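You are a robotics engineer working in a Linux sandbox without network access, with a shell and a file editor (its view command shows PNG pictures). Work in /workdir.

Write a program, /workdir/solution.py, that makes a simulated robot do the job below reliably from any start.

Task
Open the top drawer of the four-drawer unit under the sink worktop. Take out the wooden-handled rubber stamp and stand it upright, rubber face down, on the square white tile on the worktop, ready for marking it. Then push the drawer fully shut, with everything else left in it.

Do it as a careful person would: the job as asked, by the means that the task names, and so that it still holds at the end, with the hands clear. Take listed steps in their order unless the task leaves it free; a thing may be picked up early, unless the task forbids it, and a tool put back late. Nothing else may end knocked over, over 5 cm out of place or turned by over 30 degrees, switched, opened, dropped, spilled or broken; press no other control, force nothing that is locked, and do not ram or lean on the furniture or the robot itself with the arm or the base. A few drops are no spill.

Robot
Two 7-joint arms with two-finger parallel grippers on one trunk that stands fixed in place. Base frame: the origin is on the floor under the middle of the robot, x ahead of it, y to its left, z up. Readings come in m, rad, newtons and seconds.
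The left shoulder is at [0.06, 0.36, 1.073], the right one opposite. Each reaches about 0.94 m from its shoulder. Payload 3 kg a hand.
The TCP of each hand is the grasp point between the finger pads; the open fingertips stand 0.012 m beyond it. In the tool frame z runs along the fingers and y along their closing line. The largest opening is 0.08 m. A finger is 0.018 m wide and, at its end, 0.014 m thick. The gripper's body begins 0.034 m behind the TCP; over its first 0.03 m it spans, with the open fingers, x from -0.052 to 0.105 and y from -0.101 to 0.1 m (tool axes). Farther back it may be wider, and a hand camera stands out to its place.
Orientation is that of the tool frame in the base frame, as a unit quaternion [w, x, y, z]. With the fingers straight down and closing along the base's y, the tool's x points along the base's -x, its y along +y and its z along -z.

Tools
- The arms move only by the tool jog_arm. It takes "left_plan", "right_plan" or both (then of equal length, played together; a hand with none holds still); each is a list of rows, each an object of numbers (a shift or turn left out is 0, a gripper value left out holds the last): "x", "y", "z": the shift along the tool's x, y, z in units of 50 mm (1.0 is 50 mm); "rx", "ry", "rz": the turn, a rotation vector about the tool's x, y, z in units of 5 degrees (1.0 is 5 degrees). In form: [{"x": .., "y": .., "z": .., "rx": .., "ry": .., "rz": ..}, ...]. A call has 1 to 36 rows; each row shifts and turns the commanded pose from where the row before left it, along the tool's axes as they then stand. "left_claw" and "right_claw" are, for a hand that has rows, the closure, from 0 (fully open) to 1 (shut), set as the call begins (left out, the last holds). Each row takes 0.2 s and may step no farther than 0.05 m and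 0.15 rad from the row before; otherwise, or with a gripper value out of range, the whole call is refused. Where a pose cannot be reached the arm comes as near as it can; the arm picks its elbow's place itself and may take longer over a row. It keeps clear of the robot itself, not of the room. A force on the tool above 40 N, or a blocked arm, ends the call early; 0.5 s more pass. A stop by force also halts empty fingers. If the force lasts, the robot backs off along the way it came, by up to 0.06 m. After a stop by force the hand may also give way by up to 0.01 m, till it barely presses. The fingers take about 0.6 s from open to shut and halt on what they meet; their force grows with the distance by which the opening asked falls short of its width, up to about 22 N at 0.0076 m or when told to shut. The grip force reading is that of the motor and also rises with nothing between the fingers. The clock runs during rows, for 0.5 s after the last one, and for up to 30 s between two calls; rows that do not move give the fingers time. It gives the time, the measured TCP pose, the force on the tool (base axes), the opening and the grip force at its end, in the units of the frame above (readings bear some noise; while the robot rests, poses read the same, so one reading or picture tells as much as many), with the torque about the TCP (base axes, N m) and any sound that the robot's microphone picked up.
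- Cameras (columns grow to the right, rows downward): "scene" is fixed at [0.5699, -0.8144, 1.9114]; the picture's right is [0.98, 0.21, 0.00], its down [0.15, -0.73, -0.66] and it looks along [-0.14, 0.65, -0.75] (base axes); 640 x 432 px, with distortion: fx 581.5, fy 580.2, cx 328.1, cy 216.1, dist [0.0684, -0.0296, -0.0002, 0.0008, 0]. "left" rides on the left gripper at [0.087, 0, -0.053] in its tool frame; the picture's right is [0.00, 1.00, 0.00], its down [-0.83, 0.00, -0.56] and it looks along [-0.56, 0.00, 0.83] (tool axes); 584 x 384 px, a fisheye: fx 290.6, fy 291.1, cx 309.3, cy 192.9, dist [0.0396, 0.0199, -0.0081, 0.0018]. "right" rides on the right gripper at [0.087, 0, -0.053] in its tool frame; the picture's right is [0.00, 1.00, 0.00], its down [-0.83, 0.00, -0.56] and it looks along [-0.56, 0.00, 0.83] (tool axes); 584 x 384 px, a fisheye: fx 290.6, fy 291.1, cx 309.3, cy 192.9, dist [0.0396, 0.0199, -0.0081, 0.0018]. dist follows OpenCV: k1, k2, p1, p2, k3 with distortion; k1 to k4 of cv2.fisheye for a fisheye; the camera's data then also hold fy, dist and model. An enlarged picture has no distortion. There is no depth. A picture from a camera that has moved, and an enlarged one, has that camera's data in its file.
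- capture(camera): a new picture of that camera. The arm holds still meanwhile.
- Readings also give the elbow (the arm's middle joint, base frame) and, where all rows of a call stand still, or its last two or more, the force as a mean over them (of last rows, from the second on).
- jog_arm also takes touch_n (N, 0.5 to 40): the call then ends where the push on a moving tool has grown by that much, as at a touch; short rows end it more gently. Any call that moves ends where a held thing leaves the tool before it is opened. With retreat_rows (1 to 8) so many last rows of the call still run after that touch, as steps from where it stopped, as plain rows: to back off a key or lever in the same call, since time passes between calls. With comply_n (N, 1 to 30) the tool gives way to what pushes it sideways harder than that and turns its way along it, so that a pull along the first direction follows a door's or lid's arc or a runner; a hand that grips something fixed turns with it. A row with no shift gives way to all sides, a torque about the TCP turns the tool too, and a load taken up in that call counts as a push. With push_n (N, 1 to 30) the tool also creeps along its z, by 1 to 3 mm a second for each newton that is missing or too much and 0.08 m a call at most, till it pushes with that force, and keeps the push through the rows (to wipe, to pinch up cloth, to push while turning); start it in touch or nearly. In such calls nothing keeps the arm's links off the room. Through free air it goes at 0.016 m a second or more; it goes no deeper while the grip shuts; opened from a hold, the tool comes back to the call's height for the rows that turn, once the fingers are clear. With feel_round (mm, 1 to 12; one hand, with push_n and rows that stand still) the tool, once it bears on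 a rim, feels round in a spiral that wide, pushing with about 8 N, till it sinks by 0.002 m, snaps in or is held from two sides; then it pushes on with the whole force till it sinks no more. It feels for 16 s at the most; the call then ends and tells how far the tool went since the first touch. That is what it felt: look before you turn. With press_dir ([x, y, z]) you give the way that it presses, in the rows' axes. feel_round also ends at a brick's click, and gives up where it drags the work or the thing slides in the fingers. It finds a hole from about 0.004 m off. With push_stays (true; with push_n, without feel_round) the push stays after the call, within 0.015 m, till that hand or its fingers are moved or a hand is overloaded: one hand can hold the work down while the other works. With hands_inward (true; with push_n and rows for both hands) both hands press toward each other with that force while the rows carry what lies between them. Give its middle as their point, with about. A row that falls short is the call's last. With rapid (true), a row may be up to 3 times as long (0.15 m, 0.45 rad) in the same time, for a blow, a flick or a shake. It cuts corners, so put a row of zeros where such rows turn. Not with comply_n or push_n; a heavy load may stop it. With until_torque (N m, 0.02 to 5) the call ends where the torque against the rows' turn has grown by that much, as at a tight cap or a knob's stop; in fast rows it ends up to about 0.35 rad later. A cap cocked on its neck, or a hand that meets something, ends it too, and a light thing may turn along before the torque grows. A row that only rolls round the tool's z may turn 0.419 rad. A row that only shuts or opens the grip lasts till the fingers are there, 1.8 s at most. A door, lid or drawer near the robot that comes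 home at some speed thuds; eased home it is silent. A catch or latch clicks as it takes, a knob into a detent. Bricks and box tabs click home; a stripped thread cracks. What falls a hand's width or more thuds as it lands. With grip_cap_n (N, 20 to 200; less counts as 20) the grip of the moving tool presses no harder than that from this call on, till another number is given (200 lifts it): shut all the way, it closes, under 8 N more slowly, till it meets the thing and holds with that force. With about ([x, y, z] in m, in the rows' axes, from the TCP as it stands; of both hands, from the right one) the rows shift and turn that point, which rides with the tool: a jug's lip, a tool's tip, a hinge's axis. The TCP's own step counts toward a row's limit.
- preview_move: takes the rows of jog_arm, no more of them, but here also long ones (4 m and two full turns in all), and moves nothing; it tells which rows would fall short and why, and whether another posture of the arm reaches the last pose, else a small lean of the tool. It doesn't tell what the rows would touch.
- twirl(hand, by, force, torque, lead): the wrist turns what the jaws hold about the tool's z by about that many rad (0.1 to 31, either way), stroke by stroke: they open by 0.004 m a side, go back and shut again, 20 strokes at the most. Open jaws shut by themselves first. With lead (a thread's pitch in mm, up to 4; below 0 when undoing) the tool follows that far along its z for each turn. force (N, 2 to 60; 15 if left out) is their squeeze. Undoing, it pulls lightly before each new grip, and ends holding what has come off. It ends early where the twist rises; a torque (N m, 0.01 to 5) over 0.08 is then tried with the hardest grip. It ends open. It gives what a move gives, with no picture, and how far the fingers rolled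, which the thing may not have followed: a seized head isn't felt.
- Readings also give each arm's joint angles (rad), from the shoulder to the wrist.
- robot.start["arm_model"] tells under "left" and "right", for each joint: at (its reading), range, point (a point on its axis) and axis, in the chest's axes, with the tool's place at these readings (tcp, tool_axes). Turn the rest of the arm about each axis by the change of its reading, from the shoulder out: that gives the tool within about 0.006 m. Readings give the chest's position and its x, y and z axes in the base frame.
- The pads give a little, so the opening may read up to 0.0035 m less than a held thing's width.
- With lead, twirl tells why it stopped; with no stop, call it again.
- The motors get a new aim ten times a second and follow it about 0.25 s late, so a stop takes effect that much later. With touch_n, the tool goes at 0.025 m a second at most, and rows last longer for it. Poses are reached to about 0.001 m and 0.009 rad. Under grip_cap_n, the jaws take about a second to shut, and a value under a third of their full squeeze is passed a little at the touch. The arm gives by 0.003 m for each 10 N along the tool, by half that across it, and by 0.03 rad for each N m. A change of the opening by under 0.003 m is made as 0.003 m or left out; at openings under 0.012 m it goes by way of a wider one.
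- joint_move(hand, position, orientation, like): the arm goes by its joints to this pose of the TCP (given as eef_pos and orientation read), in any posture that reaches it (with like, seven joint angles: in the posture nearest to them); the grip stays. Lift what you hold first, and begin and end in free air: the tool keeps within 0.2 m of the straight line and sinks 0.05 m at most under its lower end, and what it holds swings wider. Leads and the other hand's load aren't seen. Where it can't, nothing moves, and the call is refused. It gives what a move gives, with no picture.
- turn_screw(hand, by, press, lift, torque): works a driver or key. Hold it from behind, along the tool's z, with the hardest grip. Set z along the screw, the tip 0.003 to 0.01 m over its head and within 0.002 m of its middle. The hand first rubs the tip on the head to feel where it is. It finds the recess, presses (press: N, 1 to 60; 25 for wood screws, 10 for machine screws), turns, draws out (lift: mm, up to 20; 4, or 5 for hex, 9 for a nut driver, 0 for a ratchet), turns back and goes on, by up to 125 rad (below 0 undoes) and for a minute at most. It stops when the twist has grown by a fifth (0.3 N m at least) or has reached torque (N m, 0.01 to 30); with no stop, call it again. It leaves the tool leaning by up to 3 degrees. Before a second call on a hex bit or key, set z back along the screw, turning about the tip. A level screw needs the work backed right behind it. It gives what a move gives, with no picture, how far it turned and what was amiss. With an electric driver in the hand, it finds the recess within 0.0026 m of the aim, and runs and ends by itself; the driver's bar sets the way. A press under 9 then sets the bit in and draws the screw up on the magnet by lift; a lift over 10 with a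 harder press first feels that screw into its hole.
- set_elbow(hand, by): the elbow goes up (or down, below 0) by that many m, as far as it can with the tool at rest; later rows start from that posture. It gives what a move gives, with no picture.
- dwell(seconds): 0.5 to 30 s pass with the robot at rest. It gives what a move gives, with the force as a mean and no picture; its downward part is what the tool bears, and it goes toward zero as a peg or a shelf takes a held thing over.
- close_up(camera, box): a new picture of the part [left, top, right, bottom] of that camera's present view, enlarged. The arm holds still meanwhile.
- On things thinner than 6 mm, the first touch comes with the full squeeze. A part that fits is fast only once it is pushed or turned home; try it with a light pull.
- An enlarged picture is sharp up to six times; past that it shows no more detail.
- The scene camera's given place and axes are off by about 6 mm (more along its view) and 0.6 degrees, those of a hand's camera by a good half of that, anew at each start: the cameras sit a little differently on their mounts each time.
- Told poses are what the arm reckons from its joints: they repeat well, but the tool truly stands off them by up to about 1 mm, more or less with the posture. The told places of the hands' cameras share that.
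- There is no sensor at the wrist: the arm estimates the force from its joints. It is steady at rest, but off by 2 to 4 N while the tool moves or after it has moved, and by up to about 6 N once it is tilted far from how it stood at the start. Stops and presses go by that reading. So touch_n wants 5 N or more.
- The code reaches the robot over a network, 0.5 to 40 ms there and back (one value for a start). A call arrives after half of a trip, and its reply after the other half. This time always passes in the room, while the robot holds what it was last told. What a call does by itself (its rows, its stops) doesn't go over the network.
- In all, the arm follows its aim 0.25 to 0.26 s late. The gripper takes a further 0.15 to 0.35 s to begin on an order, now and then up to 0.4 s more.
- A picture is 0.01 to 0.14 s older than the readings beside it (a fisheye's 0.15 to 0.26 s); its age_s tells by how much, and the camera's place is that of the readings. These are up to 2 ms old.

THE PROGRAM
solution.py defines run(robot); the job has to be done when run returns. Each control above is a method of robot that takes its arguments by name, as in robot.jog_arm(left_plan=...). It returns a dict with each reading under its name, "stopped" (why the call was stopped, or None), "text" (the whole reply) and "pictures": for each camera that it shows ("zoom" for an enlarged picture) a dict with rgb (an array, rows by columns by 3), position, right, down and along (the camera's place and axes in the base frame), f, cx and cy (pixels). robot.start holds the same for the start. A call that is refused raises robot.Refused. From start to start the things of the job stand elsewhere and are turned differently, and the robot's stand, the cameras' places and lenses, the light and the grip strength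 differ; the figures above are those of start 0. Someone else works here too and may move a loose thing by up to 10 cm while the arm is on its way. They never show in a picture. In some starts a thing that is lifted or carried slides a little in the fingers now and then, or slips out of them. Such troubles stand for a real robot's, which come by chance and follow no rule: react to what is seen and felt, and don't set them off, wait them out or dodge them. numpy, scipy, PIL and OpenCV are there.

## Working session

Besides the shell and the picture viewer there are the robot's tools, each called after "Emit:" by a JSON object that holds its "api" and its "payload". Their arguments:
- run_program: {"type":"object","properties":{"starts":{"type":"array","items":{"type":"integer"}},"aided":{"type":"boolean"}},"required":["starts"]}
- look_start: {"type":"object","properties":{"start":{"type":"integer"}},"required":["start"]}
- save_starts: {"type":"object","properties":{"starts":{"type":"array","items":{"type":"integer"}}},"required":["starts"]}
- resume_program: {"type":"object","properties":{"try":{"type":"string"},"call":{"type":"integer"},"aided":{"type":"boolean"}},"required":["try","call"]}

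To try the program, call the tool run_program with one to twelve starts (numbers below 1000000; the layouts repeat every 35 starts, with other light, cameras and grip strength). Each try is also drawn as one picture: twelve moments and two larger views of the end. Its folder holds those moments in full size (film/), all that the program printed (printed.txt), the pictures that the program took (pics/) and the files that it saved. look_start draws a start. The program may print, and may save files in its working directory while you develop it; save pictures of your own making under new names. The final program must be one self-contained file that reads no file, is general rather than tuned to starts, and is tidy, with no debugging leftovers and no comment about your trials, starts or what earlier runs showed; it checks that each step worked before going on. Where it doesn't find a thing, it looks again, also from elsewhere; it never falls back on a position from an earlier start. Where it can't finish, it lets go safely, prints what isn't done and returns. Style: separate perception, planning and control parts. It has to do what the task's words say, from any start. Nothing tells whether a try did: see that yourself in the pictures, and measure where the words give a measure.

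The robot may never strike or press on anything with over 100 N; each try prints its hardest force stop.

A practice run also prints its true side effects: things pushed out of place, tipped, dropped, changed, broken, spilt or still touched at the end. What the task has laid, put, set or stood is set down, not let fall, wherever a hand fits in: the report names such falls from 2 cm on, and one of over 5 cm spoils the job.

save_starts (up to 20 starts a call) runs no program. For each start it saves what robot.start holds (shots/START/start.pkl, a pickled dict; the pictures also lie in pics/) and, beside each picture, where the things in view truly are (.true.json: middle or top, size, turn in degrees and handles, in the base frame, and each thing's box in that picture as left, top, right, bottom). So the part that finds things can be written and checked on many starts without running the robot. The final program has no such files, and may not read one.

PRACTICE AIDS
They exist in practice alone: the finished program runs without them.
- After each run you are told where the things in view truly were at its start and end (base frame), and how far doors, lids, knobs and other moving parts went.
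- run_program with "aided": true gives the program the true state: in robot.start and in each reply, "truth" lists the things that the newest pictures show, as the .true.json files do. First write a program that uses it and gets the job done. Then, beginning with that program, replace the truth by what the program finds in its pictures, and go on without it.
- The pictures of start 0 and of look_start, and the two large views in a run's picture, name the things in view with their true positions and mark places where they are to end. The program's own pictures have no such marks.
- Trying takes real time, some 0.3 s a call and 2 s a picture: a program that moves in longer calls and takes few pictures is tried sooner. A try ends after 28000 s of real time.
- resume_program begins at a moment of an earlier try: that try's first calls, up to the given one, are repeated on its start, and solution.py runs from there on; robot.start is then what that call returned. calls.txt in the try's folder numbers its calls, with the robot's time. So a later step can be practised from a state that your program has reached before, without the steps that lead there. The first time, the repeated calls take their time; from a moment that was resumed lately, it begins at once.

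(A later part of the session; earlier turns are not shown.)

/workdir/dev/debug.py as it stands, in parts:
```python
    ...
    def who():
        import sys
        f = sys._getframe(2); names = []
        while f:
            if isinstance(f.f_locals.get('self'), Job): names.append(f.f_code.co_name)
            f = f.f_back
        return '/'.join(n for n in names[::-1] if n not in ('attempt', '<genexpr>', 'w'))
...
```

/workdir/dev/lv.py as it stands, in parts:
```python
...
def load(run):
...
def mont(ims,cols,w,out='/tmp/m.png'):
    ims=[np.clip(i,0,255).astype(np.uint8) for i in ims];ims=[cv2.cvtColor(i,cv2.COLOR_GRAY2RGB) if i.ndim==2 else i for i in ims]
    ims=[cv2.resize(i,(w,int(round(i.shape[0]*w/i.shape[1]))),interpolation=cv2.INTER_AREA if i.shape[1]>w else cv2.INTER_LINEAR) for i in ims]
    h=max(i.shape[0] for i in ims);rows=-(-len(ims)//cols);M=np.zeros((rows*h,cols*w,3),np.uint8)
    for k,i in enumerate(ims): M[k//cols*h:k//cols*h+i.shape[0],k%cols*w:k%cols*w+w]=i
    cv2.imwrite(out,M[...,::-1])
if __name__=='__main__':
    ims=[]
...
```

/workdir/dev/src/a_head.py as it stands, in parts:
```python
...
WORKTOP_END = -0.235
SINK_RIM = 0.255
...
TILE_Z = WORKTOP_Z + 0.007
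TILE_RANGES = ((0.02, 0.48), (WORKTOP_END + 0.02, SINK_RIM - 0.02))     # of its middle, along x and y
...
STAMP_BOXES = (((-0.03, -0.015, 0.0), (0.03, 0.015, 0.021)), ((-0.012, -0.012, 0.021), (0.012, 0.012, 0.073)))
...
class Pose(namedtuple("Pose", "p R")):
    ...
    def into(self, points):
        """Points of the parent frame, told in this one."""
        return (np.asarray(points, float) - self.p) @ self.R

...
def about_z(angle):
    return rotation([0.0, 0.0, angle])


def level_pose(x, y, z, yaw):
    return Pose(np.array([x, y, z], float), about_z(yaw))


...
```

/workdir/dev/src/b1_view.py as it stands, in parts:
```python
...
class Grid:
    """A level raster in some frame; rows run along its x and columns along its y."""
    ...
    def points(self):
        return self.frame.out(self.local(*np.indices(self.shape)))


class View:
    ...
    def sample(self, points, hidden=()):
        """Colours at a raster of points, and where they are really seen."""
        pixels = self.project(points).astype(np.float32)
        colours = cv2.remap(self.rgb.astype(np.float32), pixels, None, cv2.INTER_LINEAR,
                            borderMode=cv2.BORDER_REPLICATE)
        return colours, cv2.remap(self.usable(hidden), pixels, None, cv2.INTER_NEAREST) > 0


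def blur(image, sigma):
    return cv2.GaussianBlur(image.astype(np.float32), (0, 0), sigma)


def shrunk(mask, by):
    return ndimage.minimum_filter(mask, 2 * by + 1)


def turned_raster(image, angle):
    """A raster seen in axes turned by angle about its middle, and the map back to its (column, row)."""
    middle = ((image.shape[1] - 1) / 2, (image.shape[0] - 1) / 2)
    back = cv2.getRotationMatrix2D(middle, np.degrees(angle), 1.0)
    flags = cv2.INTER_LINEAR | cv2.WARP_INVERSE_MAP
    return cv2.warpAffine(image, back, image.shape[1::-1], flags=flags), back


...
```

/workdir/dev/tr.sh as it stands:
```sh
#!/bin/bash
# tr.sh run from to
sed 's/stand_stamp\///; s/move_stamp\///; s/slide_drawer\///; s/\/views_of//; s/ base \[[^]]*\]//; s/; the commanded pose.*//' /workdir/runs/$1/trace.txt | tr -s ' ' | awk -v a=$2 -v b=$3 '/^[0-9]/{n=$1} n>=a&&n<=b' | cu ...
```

Emit:
{"api": "run_program", "payload": {"starts": [0,7,10,11,12,14,15,16,17,18], "aided": true}}

```text
start 0: the program ran to its end; ended at 219 s after 123 calls; force stops 0; side effects: none; picture: runs/015_start0/film.png
truly, at the start (base frame, m): top worktop drawer middle [0.751, 0.276, 0.788], slid to 0.0 (shut 0.0, open 0.475); blank tile middle [0.697, 0.066, 0.913], turned -123.0 degrees; sponge middle [0.55, 0.296, 0.926]; water spray trigger middle [0.811, 0.5, 1.09], turned to -0.0 degrees (shut 0.0, open 20.0)
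truly, at the end (base frame, m): top worktop drawer middle [0.751, 0.276, 0.788], slid to 0.0 (shut 0.0, open 0.475); rubber stamp middle [0.693, 0.07, 0.954], turned 79.0 degrees; blank tile middle [0.697, 0.066, 0.913], turned -123.0 degrees; tap spout middle [0.545, 0.799, 1.182], turned to 0.0 degrees (shut 0.0, open 60.0)
truly, parts that move: top worktop drawer slides from 0 (shut) to 475 (open) mm: 0 at the start, 0 to 299.3 on the way, 0 at the end; water spray trigger turns from 0 (shut) to 20 (open) degrees: -0 at the start, -0 to -0 on the way, -0 at the end; tap spout turns from 0 (shut) to 60 (open) degrees: 0 at the start, 0 to 0 on the way, 0 at the end; second worktop drawer slides from 0 (shut) to 475 (open) mm: 0 at the start, 0 to 0 on the way, 0 at the end; third worktop drawer slides from 0 (shut) to 475 (open) mm: 0 at the start, 0 to 0 on the way, 0 at the end
The stamp stands on the tile and the drawer is shut.

start 7: the program ran to its end; ended at 210 s after 120 calls; force stops 0; side effects: none; picture: runs/015_start7/film.png
truly, at the start (base frame, m): top worktop drawer middle [0.776, -0.086, 0.788], slid to 0.0 (shut 0.0, open 0.475); blank tile middle [0.756, -0.098, 0.913], turned 43.0 degrees; sponge middle [0.648, 0.07, 0.926]; storage jar lid middle [0.848, -0.25, 1.004], turned -90.0 degrees; storage jar middle [0.848, -0.25, 0.96], turned -90.0 degrees
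truly, at the end (base frame, m): top worktop drawer middle [0.776, -0.086, 0.788], slid to 0.0 (shut 0.0, open 0.475); rubber stamp middle [0.755, -0.097, 0.954], turned -46.0 degrees; blank tile middle [0.756, -0.098, 0.913], turned 43.0 degrees
truly, parts that move: top worktop drawer slides from 0 (shut) to 475 (open) mm: 0 at the start, 0 to 300.4 on the way, 0 at the end; water spray trigger turns from 0 (shut) to 20 (open) degrees: -0 at the start, -0 to -0 on the way, -0 at the end; tap spout turns from 0 (shut) to 60 (open) degrees: 0 at the start, 0 to 0 on the way, 0 at the end; second worktop drawer slides from 0 (shut) to 475 (open) mm: 0 at the start, 0 to 0 on the way, 0 at the end; third worktop drawer slides from 0 (shut) to 475 (open) mm: 0 at the start, 0 to 0 on the way, 0 at the end
The stamp stands on the tile and the drawer is shut.

start 10: the program ran to its end; ended at 229 s after 124 calls; force stops 0; side effects: none; picture: runs/015_start10/film.png
truly, at the start (base frame, m): top worktop drawer middle [0.776, 0.013, 0.788], slid to 0.0 (shut 0.0, open 0.475); blank tile middle [0.631, -0.116, 0.913], turned 68.0 degrees; sponge middle [0.648, 0.17, 0.926]; storage jar lid middle [0.848, -0.15, 1.004], turned -90.0 degrees; storage jar middle [0.848, -0.15, 0.96], turned -90.0 degrees
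truly, at the end (base frame, m): top worktop drawer middle [0.776, 0.013, 0.788], slid to 0.0 (shut 0.0, open 0.475); rubber stamp middle [0.626, -0.119, 0.954], turned 115.0 degrees; blank tile middle [0.631, -0.116, 0.913], turned 68.0 degrees
truly, parts that move: top worktop drawer slides from 0 (shut) to 475 (open) mm: 0 at the start, 0 to 300.9 on the way, 0 at the end; water spray trigger turns from 0 (shut) to 20 (open) degrees: -0 at the start, -0 to -0 on the way, -0 at the end; second worktop drawer slides from 0 (shut) to 475 (open) mm: 0 at the start, 0 to 0 on the way, 0 at the end; third worktop drawer slides from 0 (shut) to 475 (open) mm: 0 at the start, 0 to 0 on the way, 0 at the end
The stamp stands on the tile and the drawer is shut.

start 11: the program ran to its end; ended at 234 s after 124 calls; force stops 0; side effects: none; picture: runs/015_start11/film.png
truly, at the start (base frame, m): top worktop drawer middle [0.876, 0.013, 0.788], slid to 0.0 (shut 0.0, open 0.475); blank tile middle [0.727, -0.075, 0.913], turned 114.0 degrees; sponge middle [0.748, 0.17, 0.926]; storage jar lid middle [0.948, -0.15, 1.004], turned -90.0 degrees; storage jar middle [0.948, -0.15, 0.96], turned -90.0 degrees
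truly, at the end (base frame, m): top worktop drawer middle [0.876, 0.013, 0.788], slid to 0.0 (shut 0.0, open 0.475); rubber stamp middle [0.726, -0.073, 0.954], turned 133.0 degrees; blank tile middle [0.727, -0.075, 0.913], turned 114.0 degrees
truly, parts that move: top worktop drawer slides from 0 (shut) to 475 (open) mm: 0 at the start, 0 to 301.3 on the way, 0 at the end; water spray trigger turns from 0 (shut) to 20 (open) degrees: -0 at the start, -0 to -0 on the way, -0 at the end; second worktop drawer slides from 0 (shut) to 475 (open) mm: 0 at the start, 0 to 0 on the way, 0 at the end; third worktop drawer slides from 0 (shut) to 475 (open) mm: 0 at the start, 0 to 0 on the way, 0 at the end
The stamp stands on the tile and the drawer is shut.

start 12: the program ran to its end; ended at 218 s after 125 calls; force stops 0; side effects: none; picture: runs/015_start12/film.png
truly, at the start (base frame, m): top worktop drawer middle [0.822, 0.205, 0.788], slid to 0.0 (shut 0.0, open 0.475); blank tile middle [0.716, 0.305, 0.913], turned -142.0 degrees; sponge middle [0.621, 0.225, 0.926]; water spray trigger middle [0.882, 0.429, 1.09], turned to -0.0 degrees (shut 0.0, open 20.0); storage jar lid middle [0.989, 0.14, 1.004], turned -45.0 degrees
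truly, at the end (base frame, m): top worktop drawer middle [0.822, 0.205, 0.788], slid to 0.0 (shut 0.0, open 0.475); rubber stamp middle [0.717, 0.304, 0.954], turned -165.0 degrees; blank tile middle [0.716, 0.305, 0.913], turned -141.0 degrees; tap spout middle [0.615, 0.728, 1.182], turned to 0.0 degrees (shut 0.0, open 60.0); used mixing cup middle [0.119, 0.769, 0.955], turned -45.0 degrees
truly, parts that move: top worktop drawer slides from 0 (shut) to 475 (open) mm: 0 at the start, 0 to 300.3 on the way, 0 at the end; water spray trigger turns from 0 (shut) to 20 (open) degrees: -0 at the start, -0 to -0 on the way, -0 at the end; tap spout turns from 0 (shut) to 60 (open) degrees: 0 at the start, 0 to 0 on the way, 0 at the end; second worktop drawer slides from 0 (shut) to 475 (open) mm: 0 at the start, 0 to 0 on the way, 0 at the end; third worktop drawer slides from 0 (shut) to 475 (open) mm: 0 at the start, 0 to 0 on the way, 0 at the end; tap lever turns from 0 (shut) to 40 (open) degrees: -0 at the start, -0 to -0 on the way, -0 at the end
The stamp stands on the tile and the drawer is shut.

start 14: the program ran to its end; ended at 224 s after 124 calls; force stops 0; side effects: none; picture: runs/015_start14/film.png
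truly, at the start (base frame, m): top worktop drawer middle [0.826, -0.037, 0.788], slid to 0.0 (shut 0.0, open 0.475); blank tile middle [0.841, 0.067, 0.913], turned 94.0 degrees; sponge middle [0.698, 0.12, 0.926]; storage jar lid middle [0.898, -0.2, 1.004], turned -90.0 degrees; storage jar middle [0.898, -0.2, 0.96], turned -90.0 degrees
truly, at the end (base frame, m): top worktop drawer middle [0.826, -0.037, 0.788], slid to 0.0 (shut 0.0, open 0.475); rubber stamp middle [0.841, 0.067, 0.954], turned 97.0 degrees; blank tile middle [0.841, 0.067, 0.913], turned 94.0 degrees
truly, parts that move: top worktop drawer slides from 0 (shut) to 475 (open) mm: 0 at the start, 0 to 301.2 on the way, 0 at the end; water spray trigger turns from 0 (shut) to 20 (open) degrees: -0 at the start, -0 to -0 on the way, -0 at the end; second worktop drawer slides from 0 (shut) to 475 (open) mm: 0 at the start, 0 to 0 on the way, 0 at the end; third worktop drawer slides from 0 (shut) to 475 (open) mm: 0 at the start, 0 to 0 on the way, 0 at the end
The stamp stands on the tile and the drawer is shut.

start 15: the program ran to its end; ended at 218 s after 121 calls; force stops 0; side effects: none; picture: runs/015_start15/film.png
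truly, at the start (base frame, m): top worktop drawer middle [0.822, 0.276, 0.788], slid to 0.0 (shut 0.0, open 0.475); blank tile middle [0.766, 0.209, 0.913], turned -130.0 degrees; sponge middle [0.621, 0.296, 0.926]; water spray trigger middle [0.882, 0.5, 1.09], turned to -0.0 degrees (shut 0.0, open 20.0)
truly, at the end (base frame, m): top worktop drawer middle [0.822, 0.276, 0.788], slid to 0.0002 (shut 0.0, open 0.475); rubber stamp middle [0.766, 0.209, 0.954], turned 18.0 degrees; blank tile middle [0.766, 0.209, 0.913], turned -130.0 degrees; tap spout middle [0.615, 0.799, 1.182], turned to 0.0 degrees (shut 0.0, open 60.0)
truly, parts that move: top worktop drawer slides from 0 (shut) to 475 (open) mm: 0 at the start, 0 to 298.2 on the way, 0.2 at the end; water spray trigger turns from 0 (shut) to 20 (open) degrees: -0 at the start, -0 to -0 on the way, -0 at the end; tap spout turns from 0 (shut) to 60 (open) degrees: 0 at the start, 0 to 0 on the way, 0 at the end; second worktop drawer slides from 0 (shut) to 475 (open) mm: 0 at the start, 0 to 0 on the way, 0 at the end; third worktop drawer slides from 0 (shut) to 475 (open) mm: 0 at the start, 0 to 0 on the way, 0 at the end
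The stamp stands on the tile and the drawer is shut.

start 16: the program ran to its end; ended at 270 s after 148 calls; force stops 0; side effects: none; picture: runs/015_start16/film.png
truly, at the start (base frame, m): top worktop drawer middle [0.876, -0.186, 0.788], slid to 0.0 (shut 0.0, open 0.475); blank tile middle [0.929, -0.048, 0.913], turned -52.0 degrees; sponge middle [0.748, -0.03, 0.926]
truly, at the end (base frame, m): top worktop drawer middle [0.876, -0.186, 0.788], slid to 0.0 (shut 0.0, open 0.475); rubber stamp middle [0.929, -0.049, 0.954], turned 13.0 degrees; blank tile middle [0.929, -0.048, 0.913], turned -52.0 degrees
truly, parts that move: top worktop drawer slides from 0 (shut) to 475 (open) mm: 0 at the start, 0 to 301.5 on the way, 0 at the end; water spray trigger turns from 0 (shut) to 20 (open) degrees: -0 at the start, -0 to -0 on the way, -0 at the end; second worktop drawer slides from 0 (shut) to 475 (open) mm: 0 at the start, 0 to 0 on the way, 0 at the end; third worktop drawer slides from 0 (shut) to 475 (open) mm: 0 at the start, 0 to 0 on the way, 0 at the end; tap lever turns from 0 (shut) to 40 (open) degrees: -0 at the start, -0 to -0 on the way, -0 at the end; tap spout turns from 0 (shut) to 60 (open) degrees: 0 at the start, 0 to 0 on the way, 0 at the end
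The stamp stands on the tile and the drawer is shut.

start 17: the program ran to its end; ended at 209 s after 122 calls; force stops 0; side effects: none; picture: runs/015_start17/film.png
truly, at the start (base frame, m): top worktop drawer middle [0.776, 0.013, 0.788], slid to 0.0 (shut 0.0, open 0.475); blank tile middle [0.882, 0.068, 0.913], turned 169.0 degrees; sponge middle [0.648, 0.17, 0.926]; storage jar lid middle [0.848, -0.15, 1.004], turned -90.0 degrees; storage jar middle [0.848, -0.15, 0.96], turned -90.0 degrees
truly, at the end (base frame, m): top worktop drawer middle [0.776, 0.013, 0.788], slid to 0.0 (shut 0.0, open 0.475); rubber stamp middle [0.879, 0.068, 0.954], turned -176.0 degrees; blank tile middle [0.882, 0.068, 0.913], turned 169.0 degrees
truly, parts that move: top worktop drawer slides from 0 (shut) to 475 (open) mm: 0 at the start, 0 to 300.9 on the way, 0 at the end; water spray trigger turns from 0 (shut) to 20 (open) degrees: -0 at the start, -0 to -0 on the way, -0 at the end; second worktop drawer slides from 0 (shut) to 475 (open) mm: 0 at the start, 0 to 0 on the way, 0 at the end; third worktop drawer slides from 0 (shut) to 475 (open) mm: 0 at the start, 0 to 0 on the way, 0 at the end; tap spout turns from 0 (shut) to 60 (open) degrees: 0 at the start, 0 to 0 on the way, 0 at the end
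The stamp stands on the tile and the drawer is shut.

start 18: the program ran to its end; ended at 288 s after 148 calls; force stops 0; side effects: none; picture: runs/015_start18/film.png
truly, at the start (base frame, m): top worktop drawer middle [0.876, -0.086, 0.788], slid to 0.0 (shut 0.0, open 0.475); blank tile middle [0.926, -0.092, 0.913], turned -178.0 degrees; sponge middle [0.748, 0.07, 0.926]
truly, at the end (base frame, m): top worktop drawer middle [0.876, -0.086, 0.788], slid to 0.0001 (shut 0.0, open 0.475); rubber stamp middle [0.927, -0.092, 0.954], turned 146.0 degrees; blank tile middle [0.926, -0.092, 0.913], turned -178.0 degrees
truly, parts that move: top worktop drawer slides from 0 (shut) to 475 (open) mm: 0 at the start, 0 to 300.8 on the way, 0.1 at the end; water spray trigger turns from 0 (shut) to 20 (open) degrees: -0 at the start, -0 to -0 on the way, -0 at the end; second worktop drawer slides from 0 (shut) to 475 (open) mm: 0 at the start, 0 to 0 on the way, 0 at the end; third worktop drawer slides from 0 (shut) to 475 (open) mm: 0 at the start, 0 to 0 on the way, 0 at the end
The stamp stands on the tile and the drawer is shut.
```

```bash
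cd /workdir/dev; ls ../runs | tail -12 | tr '\n' ' '; echo; ./tr.sh 015_start0 58 80; for r in ../runs/01[45]_*; do echo $(basename $r) $(grep -E "^ +pick" $r/trace.txt | cut -c9-) $(grep -cE "REFUSED|SHORT|posture off" $r/trace.txt) $(grep -ihoE "(sound|heard).*" $r/trace.txt | sort | uniq -c | head -3); done | cut -c1-200
```

```text
014_start6 014_start8 015_start0 015_start10 015_start11 015_start12 015_start14 015_start15 015_start16 015_start17 015_start18 015_start7 
59 93 close_up l locate_stamp [-0.102 0.005 1.052] g0.0800 F [-1.4 -0.4 1.7] view 10
 find_stamp [-0.172 0.086 0.767] yaw 78.5 up 1.00 0.97 
60 96 joint_move l locate_stamp/aim/go/travel [-0.103 -0.005 1.052] g0.0800 F [-0.3 -1.8 0.2] 
62 97 close_up l locate_stamp [-0.103 -0.005 1.052] g0.0800 F [ 0. -1.1 0.8] view 11
 find_stamp [-0.172 0.086 0.767] yaw 79.1 up 1.00 0.99 
 reconcile [-0.172 0.086 0.767] yaw 78.5 up 1.00 
63 115 joint_move l go/travel [-0.172 0.086 1.036] g0.0800 F [ 0.4 -0.7 -1. ] 
64 115 preview_move l move_stamp [-0.172 0.086 1.036] g0.0800 F [ 0.4 -0.7 -1. ] ok
 pick left (0.0, 0.0) 0.13 room 15.1
65 116 jog_arm l take_stamp [-0.172 0.085 0.903] g0.0800 F [0.1 1.1 0.3] 
67 117 close_up l take_stamp [-0.172 0.085 0.903] g0.0800 F [0.1 1. 0.2] view 12
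 check_stamp [-0.174 0.086 0.767] yaw 78.5 up 1.00 
68 119 jog_arm l take_stamp [-0.172 0.085 0.903] g0.0382 F [0.1 0.9 0.2] 
69 120 jog_arm l take_stamp [-0.174 0.086 0.868] g0.0382 F [-0.1 -0.2 0.2] 
70 122 jog_arm l take_stamp [-0.174 0.086 0.833] g0.0382 F [0.8 0.4 0.4] 
71 124 jog_arm l take_stamp [-0.174 0.086 0.833] g0.0258 F [0.8 0.5 0.4] 
72 127 jog_arm l take_stamp [-0.171 0.086 1.037] g0.0258 F [ 0.1 0.8 -1.1] 
73 127 preview_move l deliver/carry [-0.171 0.086 1.037] g0.0258 F [ 0.1 0.8 -1.1] ok
74 132 jog_arm l deliver/carry [ 0.06 -0.112 1.054] g0.0258 F [ 0.4 0.6 -0.2] 
75 132 jog_arm l deliver/carry [ 0.061 -0.111 1.053] g0.0258 F [-0.3 -0. 0. ] 
77 133 close_up l deliver [ 0.061 -0.112 1.053] g0.0258 F [-0.1 1.3 -0.2] view 13
 find_tile [-0.008 -0.022 0.917] yaw 122.7 up 1.00 0.30291596
78 136 jog_arm l deliver/set_down [ 0.061 -0.11 1.002] g0.0256 F [-1.3 1.7 -0.1] 
79 141 jog_arm l deliver/set_down [ 0.062 -0.111 0.982] g0.0256 F [ 0. -0.6 0.2] stopped in row 21 (left hand): the force on the tool changed by as much as was asked
80 142 jog_arm l deliver/let_go [ 0.061 -0.11 0.982] g0.0378 F [0.3 0.1 0.7] 
014_start0 left (0.0, 0.0) 0.09 room 15.9 right (-1.2, 0.0) 1.41 room 7.4 right (-1.2, 0.0) 1.45 room 6.1 left (-1.2, 0.0) 1.70 room 4.4 right (-1.2, 0.0) 1.39 room 6.9 2
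014_start13 right (-0.45, 0.15) 0.41 room 19.2 0 1 heard: click
014_start2 right (0.0, 0.0) 0.00 room 20.3 1 1 heard: click
014_start3 right (-0.45, 0.15) 0.66 room 12.8 0 1 heard: click
014_start4 right (0.15, -0.15) 0.59 room 12.2 1 1 heard: click
014_start5 right (0.0, 0.3) 0.82 room 11.5 0 1 heard: click
014_start6 left (-0.6, 0.0) 0.24 room 21.0 1 1 heard: click
014_start8 right (0.45, 0.42) 1.60 room 9.6 0 1 heard: click
015_start0 left (0.0, 0.0) 0.13 room 15.1 1 1 heard: click
015_start10 right (-0.15, 0.0) 0.06 room 20.8 2 1 heard: click
015_start11 right (-0.15, 0.0) 0.06 room 20.8 0 1 heard: click
015_start12 left (0.15, 0.0) 0.06 room 20.6 0 1 heard: click
015_start14 left (-0.45, 0.0) 1.28 room 5.2 0 1 heard: click
015_start15 left (0.0, 0.0) 0.00 room 22.0 0 1 heard: click
015_start16 right (0.0, 0.0) 0.05 room 23.3 right (-1.2, 0.0) 0.48 room 28.4 1 1 heard: click
015_start17 left (-0.6, 0.0) 0.38 room 14.7 1 1 heard: click
015_start18 right (0.0, 0.0) 0.00 room 21.6 right (-0.8, 0.0) 0.32 room 22.9 1 1 heard: click
015_start7 right (0.0, 0.3) 0.45 room 19.5 1 1 heard: click
```

```bash
cd /workdir/dev; grep -E "REFUSED|SHORT|posture off" ../runs/01[45]_*/trace.txt | sed -E 's/..\/runs\///; s/\/trace.txt//; s/ g0.* F \[[^]]*\]//; s/stand_stamp\///; s/views_of\///' | tr -s ' ' | cut -c1-220; grep -B3 -A7 click ../runs/015_start15/trace.txt | sed 's/; the commanded pose[^h]*//' | tr -s ' '| cut -c1-250
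```

```text
014_start0:28 37 joint_move l open_drawer/measure_opening/aim/go/travel [-0.054 -0. 1.07 ] posture off [-0.169 0.002 0.174 -0.002 -0.015 -0.002 0.011]
014_start0:REFUSED joint_move open_drawer/measure_opening/aim/go/park/travel joint_move was refused: it found no way there; nothing moved
014_start2:90 167 joint_move r shut_drawer/slide_drawer/go/travel [-0.325 -0. 0.942] posture off [-0.18 -0.001 0.179 0.002 -0. -0.004 0.001]
014_start4:90 162 joint_move r shut_drawer/slide_drawer/go/travel [-0.33 0.045 0.942] posture off [-0.148 0. 0.151 0.001 -0.004 0.004 0.004]
014_start6:24 33 joint_move l survey/aim/go/travel [ 0.034 -0.059 1.196] posture off [-0.177 0.007 0.184 -0.007 -0.021 0.004 0.016]
015_start0:30 40 joint_move l open_drawer/measure_opening/aim/go/travel [-0.055 -0. 1.069] posture off [-0.169 -0.002 0.174 0.006 -0.017 -0.009 0.011]
015_start10:24 34 joint_move l survey/aim/go/travel [ 0.033 -0.059 1.196] posture off [-0.157 0.003 0.166 -0.003 -0.019 0.004 0.008]
015_start10:80 149 joint_move r locate_stamp/aim/go/travel [ 0.016 -0.161 1.165] posture off [ 0.181 -0.001 -0.177 0.001 -0.006 0.002 0.005]
015_start16:28 37 joint_move l open_drawer/measure_opening/aim/go/park/travel [0.001 0.511 1.294] posture off [ 0.163 -0.004 -0.154 0.002 -0.011 -0.003 0.007]
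015_start17:24 31 joint_move l survey/aim/go/travel [ 0.034 -0.059 1.196] posture off [-0.146 0.003 0.152 -0.004 -0.015 0.003 0.008]
015_start18:61 126 joint_move r move_stamp/go/travel [-0.165 0.055 1.036] posture off [-0.181 0.001 0.179 -0.004 0.006 0.004 -0.004]
015_start7:59 104 joint_move r move_stamp/go/travel [-0.142 0.122 1.035] posture off [-0.166 0.001 0.168 0. -0.007 -0.002 0.005]
102 185 jog_arm l shut_drawer/slide_drawer/take_handle [-0.096 -0.045 0.806] g0.0379 F [ 2.5 2.6 -2.2] 
103 187 jog_arm l shut_drawer/slide_drawer/take_handle [-0.096 -0.045 0.805] g0.0118 F [ 1.7 1.6 -0.9] 
104 189 jog_arm l shut_drawer/slide_drawer/slide_leg/slide [-0.034 -0.045 0.805] g0.0118 F [-1.8 2. -2.9] 
105 191 jog_arm l shut_drawer/slide_drawer/slide_leg/slide [-0.004 -0.045 0.804] g0.0118 F [ 1. -0.3 -2.8] stopped in row 9 (left hand): the force on the tool changed by as much as was askedhe row's line, as far along as the tool got heard: click
106 193 jog_arm l shut_drawer/slide_drawer [-0.003 -0.045 0.804] g0.0379 F [-1.6 2.5 -2.9] 
107 194 jog_arm l shut_drawer/slide_drawer [-0.071 -0.045 0.812] g0.0379 F [ 2.1 3.4 -3. ] 
108 195 jog_arm l shut_drawer/slide_drawer [-0.069 -0.045 0.809] g0.0379 F [ 0.1 2.3 -2.3] 
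109 197 jog_arm l shut_drawer/slide_drawer [-0.068 -0.044 1.011] g0.0379 F [ 1.6 2. -2.6] 
110 201 joint_move l shut_drawer/measure_opening/views_of/aim/go/travel [-0.038 0.027 0.986] g0.0379 F [ 0.3 -0.1 -1.9] 
111 204 joint_move l shut_drawer/measure_opening/views_of/aim/go/travel [-0.055 -0.001 1.07 ] g0.0379 F [-0.5 0.1 -2.1] 
112 205 jog_arm l shut_drawer/measure_opening/views_of [-0.055 -0.001 1.07 ] g0.0799 F [-0.4 0. -2. ] 
```

```bash
cd /workdir/dev; cat > t22.py <<'E'
from lv import *
def cases(runs):
    for run in runs:
        L=load(run);V=L['views'];t=L['T']['blank tile'];tile=level_pose(*t['centre'][:2],TILE_Z,np.radians(t['yaw']))
        yield run[4:]+' S',L,V[2:8],tile,None
        for k,v in enumerate(V[:30]):
            if v.who.endswith('deliver'): yield run[4:]+' H%d'%k,L,[v],tile,v.stamp
            if 'locate_stamp' in v.who and 'locate_stamp' in V[k-1].who and v.stamp is not None and abs(v.stamp.p[2]-TILE_Z)<.005 and 'locate_stamp' not in V[k-2].who:
                yield run[4:]+' P%d'%k,L,V[k-1:k+1],tile,v.stamp
RUNS=[p.split('/')[-2] for p in sorted(glob.glob('/workdir/runs/01[4-9]_*/log.pkl'))]
if __name__=='__main__':
    ims=[]
    for name,L,views,tile,stamp in cases(RUNS):
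        if ' H' not in name: continue
        g=Grid(tile,(-.13,.13),(-.13,.13),0,0.001);col,seen=views[0].sample(g.points(),[(stamp,b) for b in STAMP_BOXES])
        a=np.clip(col*(.45+.55*seen[...,None]),0,255).astype(np.uint8);cv2.putText(a,name,(2,12),0,.4,(0,255,0));ims.append(a)
    mont(ims,6,260)
E
python3 t22.py
```

```text
(no output)
```

View /tmp/m.png

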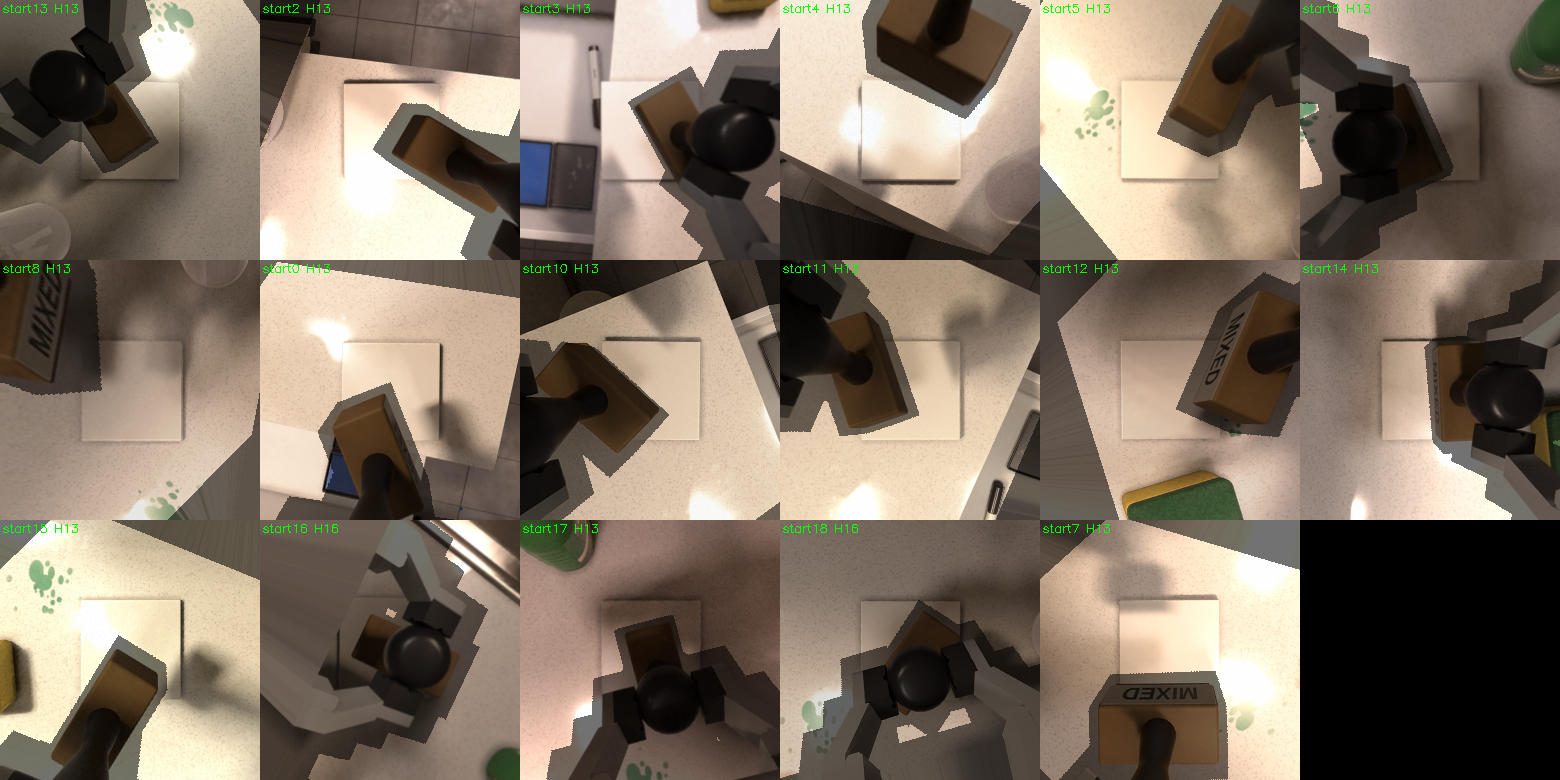

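```bash
cd /workdir/dev; cat > t23.py <<'E'
from t22 import *
def tile_layers(views,grid,hidden,sig,floor,edge_mask):
    fine=Grid(grid.frame,(grid.x[0]-grid.step/4,grid.x[-1]+grid.step/2),(grid.y[0]-grid.step/4,grid.y[-1]+grid.step/2),grid.z,grid.step/2)
    local=grid.local(*np.indices(grid.shape))
    on=(local[...,0]>0.008)&(local[...,1]>WORKTOP_END+0.008)&(local[...,1]<SINK_RIM) if edge_mask else True
    layers,weight=np.zeros((*grid.shape,4),np.float32),np.zeros((*grid.shape,1),np.float32)
    for view in views:
        colours,seen=view.sample(fine.points(),hidden)
        colours=cv2.resize(colours,grid.shape[::-1],interpolation=cv2.INTER_AREA);seen=shrunk(seen,3)[::2,::2]&on&(colours.min(2)<252)
        grey=np.log(colours.mean(2)+10)
        slope=np.dstack(np.gradient(blur(grey,sig)));slope-=blur(np.clip(slope,-0.03,0.03),3)
        steep=np.linalg.norm(slope,axis=2)
        pale=(colours.min(2)>0.45*colours.max(2))&(colours.max(2)>50)
        layers+=np.dstack([slope/(steep[...,None]+floor),pale,steep<0.025])*seen[...,None];weight+=seen[...,None]
    return np.dstack([layers/np.maximum(weight,1),weight>0]).astype(np.float32)
def scores(views,counter,xs,ys,hidden,tile,sig=0.5,floor=0.012,edge_mask=True,pp=1,k=0.25,prior=0.1):
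    step=0.002;side=50;middle,size=np.mean([xs,ys],1),np.ptp([xs,ys],axis=1);half=np.linalg.norm(size)/2+0.075
    grid=Grid(counter,middle[0]+[-half,half],middle[1]+[-half,half],TILE_Z,step)
    layers=tile_layers(views,grid,hidden,sig,floor,edge_mask);loc=grid.local(*np.indices(grid.shape))[...,:2]
    allowed=(np.abs(loc-middle)<=size/2).all(2)&(loc[...,0]>0.02)&(loc[...,1]>WORKTOP_END+.02);d=np.linalg.norm(loc-counter.into(tile.p)[:2],axis=2)
    ex=np.dstack([allowed&(d<0.007),allowed&(d>0.015)]).astype(np.float32);T=F=0
    for yaw in np.radians(np.arange(0,90,2.0)):
        t=np.dstack([turned_raster(layers[...,:4],yaw)[0],turned_raster(layers[...,4],yaw)[0]]);slopes=t[...,:2]@about_z(yaw)[:2,:2].astype(np.float32);seen=np.ascontiguousarray(t[...,4])
        inner=(side-9,side-9);sh=cv2.blur(seen,inner)
        sc=((cv2.blur(t[...,2]*t[...,3]/np.maximum(seen,1e-3),inner)+0.05)/(sh+0.05))**pp
        for axis,along in enumerate(((side-3,1),(1,side-3))):
            share=cv2.blur(seen,along);rise=cv2.blur(np.ascontiguousarray(slopes[...,axis]),along)
            for sign in(1,-1):
                hid=k*(1-share)
                sc*=np.roll(np.maximum((sign*rise+prior*hid)/(share+hid),0)+0.02,sign*side//2,axis)**0.25
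        m=turned_raster(ex,yaw)[0];T=max(T,(sc*m[...,0]).max());F=max(F,(sc*m[...,1]).max())
    return T,F
if __name__=='__main__':
    C=list(cases(RUNS))
    for opt in eval(sys.argv[1]):
        R={}
        for name,L,views,tile,stamp in C:
            x,y,_=L['counter'].into(tile.p);rg=TILE_RANGES if stamp is None else ((x-.12,x+.12),(y-.12,y+.12))
            R.setdefault(name.split()[1][0],[]).append((*scores(views,L['counter'],*rg,[] if stamp is None else [(stamp,b) for b in STAMP_BOXES],tile,**opt),name))
        print(opt)
        for kk,r in R.items():
            r.sort(key=lambda a:a[0]/a[1]);print(' ',kk,'minT %.2f maxF %.2f'%(min(a[0] for a in r),max(a[1] for a in r)),*['%s %.2f/%.2f'%(a[2][5:],a[0],a[1]) for a in r[:7 if kk=='H' else 4]],flush=True)
E
export OMP_NUM_THREADS=1; time (python3 t23.py "[{},dict(pp=2),dict(floor=0.006)]" > /tmp/a.txt &  python3 t23.py "[dict(floor=0.025),dict(sig=0.8),dict(k=0.5)]" > /tmp/b.txt; wait); cat /tmp/a.txt /tmp/b.txt
```

```text
{}
  S minT 0.45 maxF 0.24 3 S 0.45/0.20 5 S 0.60/0.19 0 S 0.60/0.19 2 S 0.51/0.16
  H minT 0.12 maxF 0.33 16 H16 0.12/0.21 2 H13 0.15/0.20 3 H13 0.21/0.25 13 H13 0.24/0.26 15 H13 0.28/0.29 0 H13 0.22/0.22 5 H13 0.25/0.24
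  P minT 0.17 maxF 0.31 2 P19 0.17/0.20 2 P15 0.19/0.20 3 P15 0.27/0.19 3 P19 0.27/0.18
{'pp': 2}
  S minT 0.45 maxF 0.23 3 S 0.45/0.19 0 S 0.60/0.19 2 S 0.51/0.16 0 S 0.60/0.18
  H minT 0.12 maxF 0.29 16 H16 0.12/0.21 2 H13 0.14/0.20 3 H13 0.20/0.25 0 H13 0.20/0.22 15 H13 0.28/0.29 13 H13 0.23/0.23 17 H13 0.31/0.29
  P minT 0.14 maxF 0.26 2 P19 0.14/0.17 2 P15 0.15/0.18 3 P15 0.19/0.18 3 P19 0.20/0.17
{'floor': 0.006}
  S minT 0.49 maxF 0.28 3 S 0.49/0.21 0 S 0.64/0.21 0 S 0.64/0.21 5 S 0.66/0.21
  H minT 0.12 maxF 0.36 16 H16 0.12/0.26 2 H13 0.17/0.24 3 H13 0.22/0.28 13 H13 0.26/0.28 5 H13 0.27/0.29 15 H13 0.30/0.33 0 H13 0.23/0.24
  P minT 0.18 maxF 0.35 2 P19 0.18/0.23 2 P15 0.20/0.23 3 P15 0.29/0.21 3 P19 0.29/0.21
{'floor': 0.025}
  S minT 0.40 maxF 0.21 3 S 0.40/0.18 2 S 0.44/0.15 0 S 0.52/0.17 0 S 0.52/0.17
  H minT 0.12 maxF 0.29 16 H16 0.12/0.20 2 H13 0.13/0.19 3 H13 0.19/0.21 13 H13 0.22/0.23 15 H13 0.25/0.25 0 H13 0.20/0.19 17 H13 0.34/0.29
  P minT 0.16 maxF 0.27 2 P19 0.16/0.17 2 P15 0.17/0.17 3 P19 0.23/0.15 3 P15 0.24/0.16
{'sig': 0.8}
  S minT 0.44 maxF 0.25 3 S 0.44/0.20 12 S 0.77/0.25 0 S 0.60/0.19 0 S 0.60/0.19
  H minT 0.12 maxF 0.34 16 H16 0.12/0.21 2 H13 0.15/0.20 3 H13 0.21/0.24 13 H13 0.25/0.25 15 H13 0.28/0.27 17 H13 0.36/0.34 0 H13 0.25/0.21
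  P minT 0.18 maxF 0.30 2 P19 0.18/0.20 2 P15 0.19/0.20 3 P15 0.26/0.19 3 P19 0.26/0.18
{'k': 0.5}
  S minT 0.45 maxF 0.24 3 S 0.45/0.19 2 S 0.51/0.16 5 S 0.60/0.19 12 S 0.80/0.24
  H minT 0.12 maxF 0.30 16 H16 0.12/0.20 2 H13 0.14/0.18 3 H13 0.19/0.23 0 H13 0.20/0.21 15 H13 0.28/0.28 5 H13 0.24/0.22 17 H13 0.35/0.30
  P minT 0.17 maxF 0.30 2 P19 0.17/0.19 2 P15 0.19/0.19 3 P19 0.26/0.19 3 P15 0.26/0.19
real	1m39.794s
user	3m9.972s
sys	0m6.364s
```

```bash
cd /workdir/dev; cat > t24.py <<'E'
from t23 import *
ims=[];b=[]
for name,L,views,tile,stamp in cases(RUNS):
    if name[5:] in sys.argv[1].split(','):
        for v in views:
            hid=[(stamp,x) for x in STAMP_BOXES]
            g=Grid(L['counter'],L['counter'].into(tile.p)[0]+[-.08,.08] if 0 else np.add(L['counter'].into(tile.p)[0],[-.08,.08]),np.add(L['counter'].into(tile.p)[1],[-.08,.08]),TILE_Z,0.002)
            f=Grid(g.frame,(g.x[0],g.x[-1]),(g.y[0],g.y[-1]),TILE_Z,0.0006);col,seen=v.sample(f.points(),hid);lo,hi=np.percentile(col[seen],[15,99])
            a=np.clip((col-lo*.8)/(hi-lo*.8)*255,0,255).astype(np.uint8);cv2.putText(a,name,(2,12),0,.4,(0,255,0));ims.append(a)
            l=tile_layers([v],g,hid,.5,.012,True);b.append(np.dstack([l[...,0],l[...,1],0*l[...,0]])*127+127*l[...,4:])
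mont(ims+b,len(ims),220)
E
python3 t24.py "2 P15,3 P15,2 H13,13 H13,15 H13"
```

```text
(no output)
```

View /tmp/m.png

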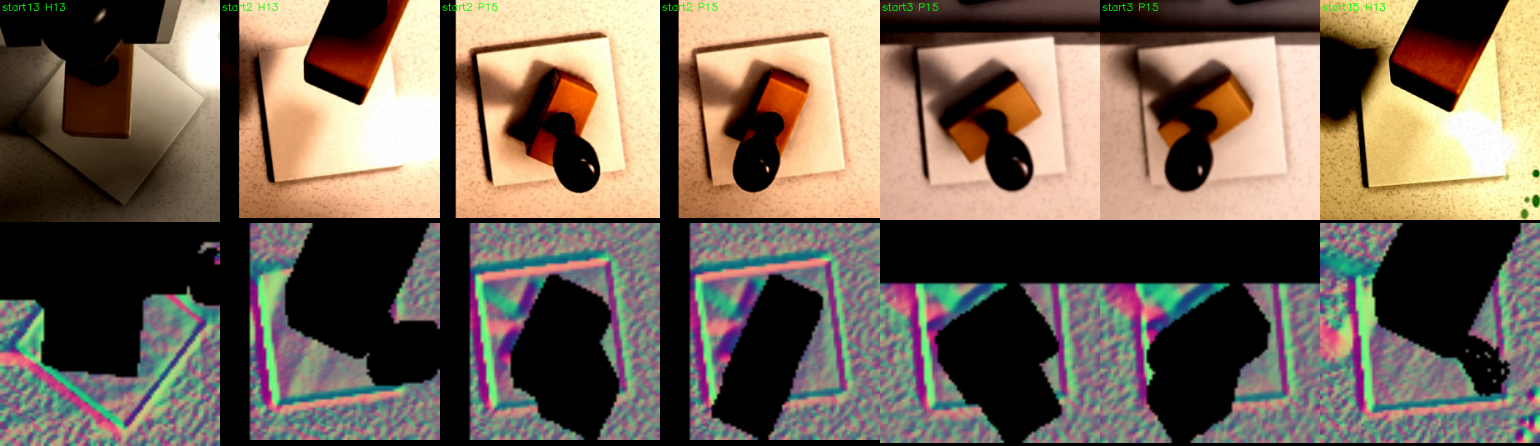

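```bash
cd /workdir/dev; python3 - <<'E'
s=open('t23.py').read()
s=s.replace("sc*=np.roll(np.maximum((sign*rise+prior*hid)/(share+hid),0)+0.02,sign*side//2,axis)**0.25","sc*=np.roll(ndimage.maximum_filter1d(np.maximum((sign*rise+prior*hid)/(share+hid),0),dil,axis)+0.02,sign*side//2,axis)**0.25").replace("k=0.25,prior=0.1","k=0.25,prior=0.1,dil=3")
open('t23.py','w').write(s)
E
export OMP_NUM_THREADS=1; time (python3 t23.py "[{},dict(floor=0.02,k=0.4)]" > /tmp/a.txt &  python3 t23.py "[dict(floor=0.02,k=0.4,prior=0.2),dict(floor=0.02,k=0.4,dil=2,sig=0.7)]" > /tmp/b.txt; wait); cat /tmp/a.txt /tmp/b.txt
```

```text
{}
  S minT 0.49 maxF 0.27 3 S 0.49/0.22 12 S 0.84/0.27 14 S 0.83/0.24 13 S 0.84/0.24
  H minT 0.12 maxF 0.38 16 H16 0.12/0.22 3 H13 0.27/0.30 17 H13 0.38/0.35 15 H13 0.35/0.30 7 H13 0.47/0.38 14 H13 0.48/0.34 6 H13 0.43/0.29
  P minT 0.33 maxF 0.34 3 P15 0.33/0.23 3 P19 0.34/0.24 17 P19 0.46/0.28 4 P15 0.55/0.32
{'floor': 0.02, 'k': 0.4}
  S minT 0.45 maxF 0.24 3 S 0.45/0.20 12 S 0.76/0.24 14 S 0.76/0.21 16 S 0.64/0.18
  H minT 0.12 maxF 0.33 16 H16 0.12/0.20 3 H13 0.25/0.27 17 H13 0.35/0.30 7 H13 0.42/0.33 15 H13 0.35/0.26 14 H13 0.43/0.29 6 H13 0.39/0.24
  P minT 0.30 maxF 0.32 3 P19 0.31/0.21 3 P15 0.30/0.20 4 P15 0.50/0.29 4 P19 0.51/0.29
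{'floor': 0.02, 'k': 0.4, 'prior': 0.2}
  S minT 0.52 maxF 0.25 3 S 0.52/0.24 6 S 0.71/0.24 16 S 0.64/0.21 10 S 0.75/0.25
  H minT 0.22 maxF 0.40 16 H16 0.22/0.30 3 H13 0.34/0.34 17 H13 0.41/0.36 7 H13 0.50/0.40 15 H13 0.44/0.30 6 H13 0.47/0.30 11 H13 0.54/0.34
  P minT 0.35 maxF 0.37 3 P19 0.36/0.25 3 P15 0.35/0.24 4 P15 0.50/0.30 12 P15 0.64/0.37
{'floor': 0.02, 'k': 0.4, 'dil': 2, 'sig': 0.7}
  S minT 0.43 maxF 0.24 3 S 0.43/0.19 12 S 0.73/0.24 14 S 0.73/0.22 17 S 0.64/0.17
  H minT 0.12 maxF 0.32 16 H16 0.12/0.20 3 H13 0.24/0.24 15 H13 0.28/0.24 17 H13 0.35/0.29 7 H13 0.41/0.32 2 H13 0.26/0.18 14 H13 0.42/0.27
  P minT 0.28 maxF 0.31 3 P15 0.28/0.18 3 P19 0.29/0.19 4 P19 0.50/0.28 4 P15 0.48/0.26
real	1m20.273s
user	2m32.621s
sys	0m4.183s
```

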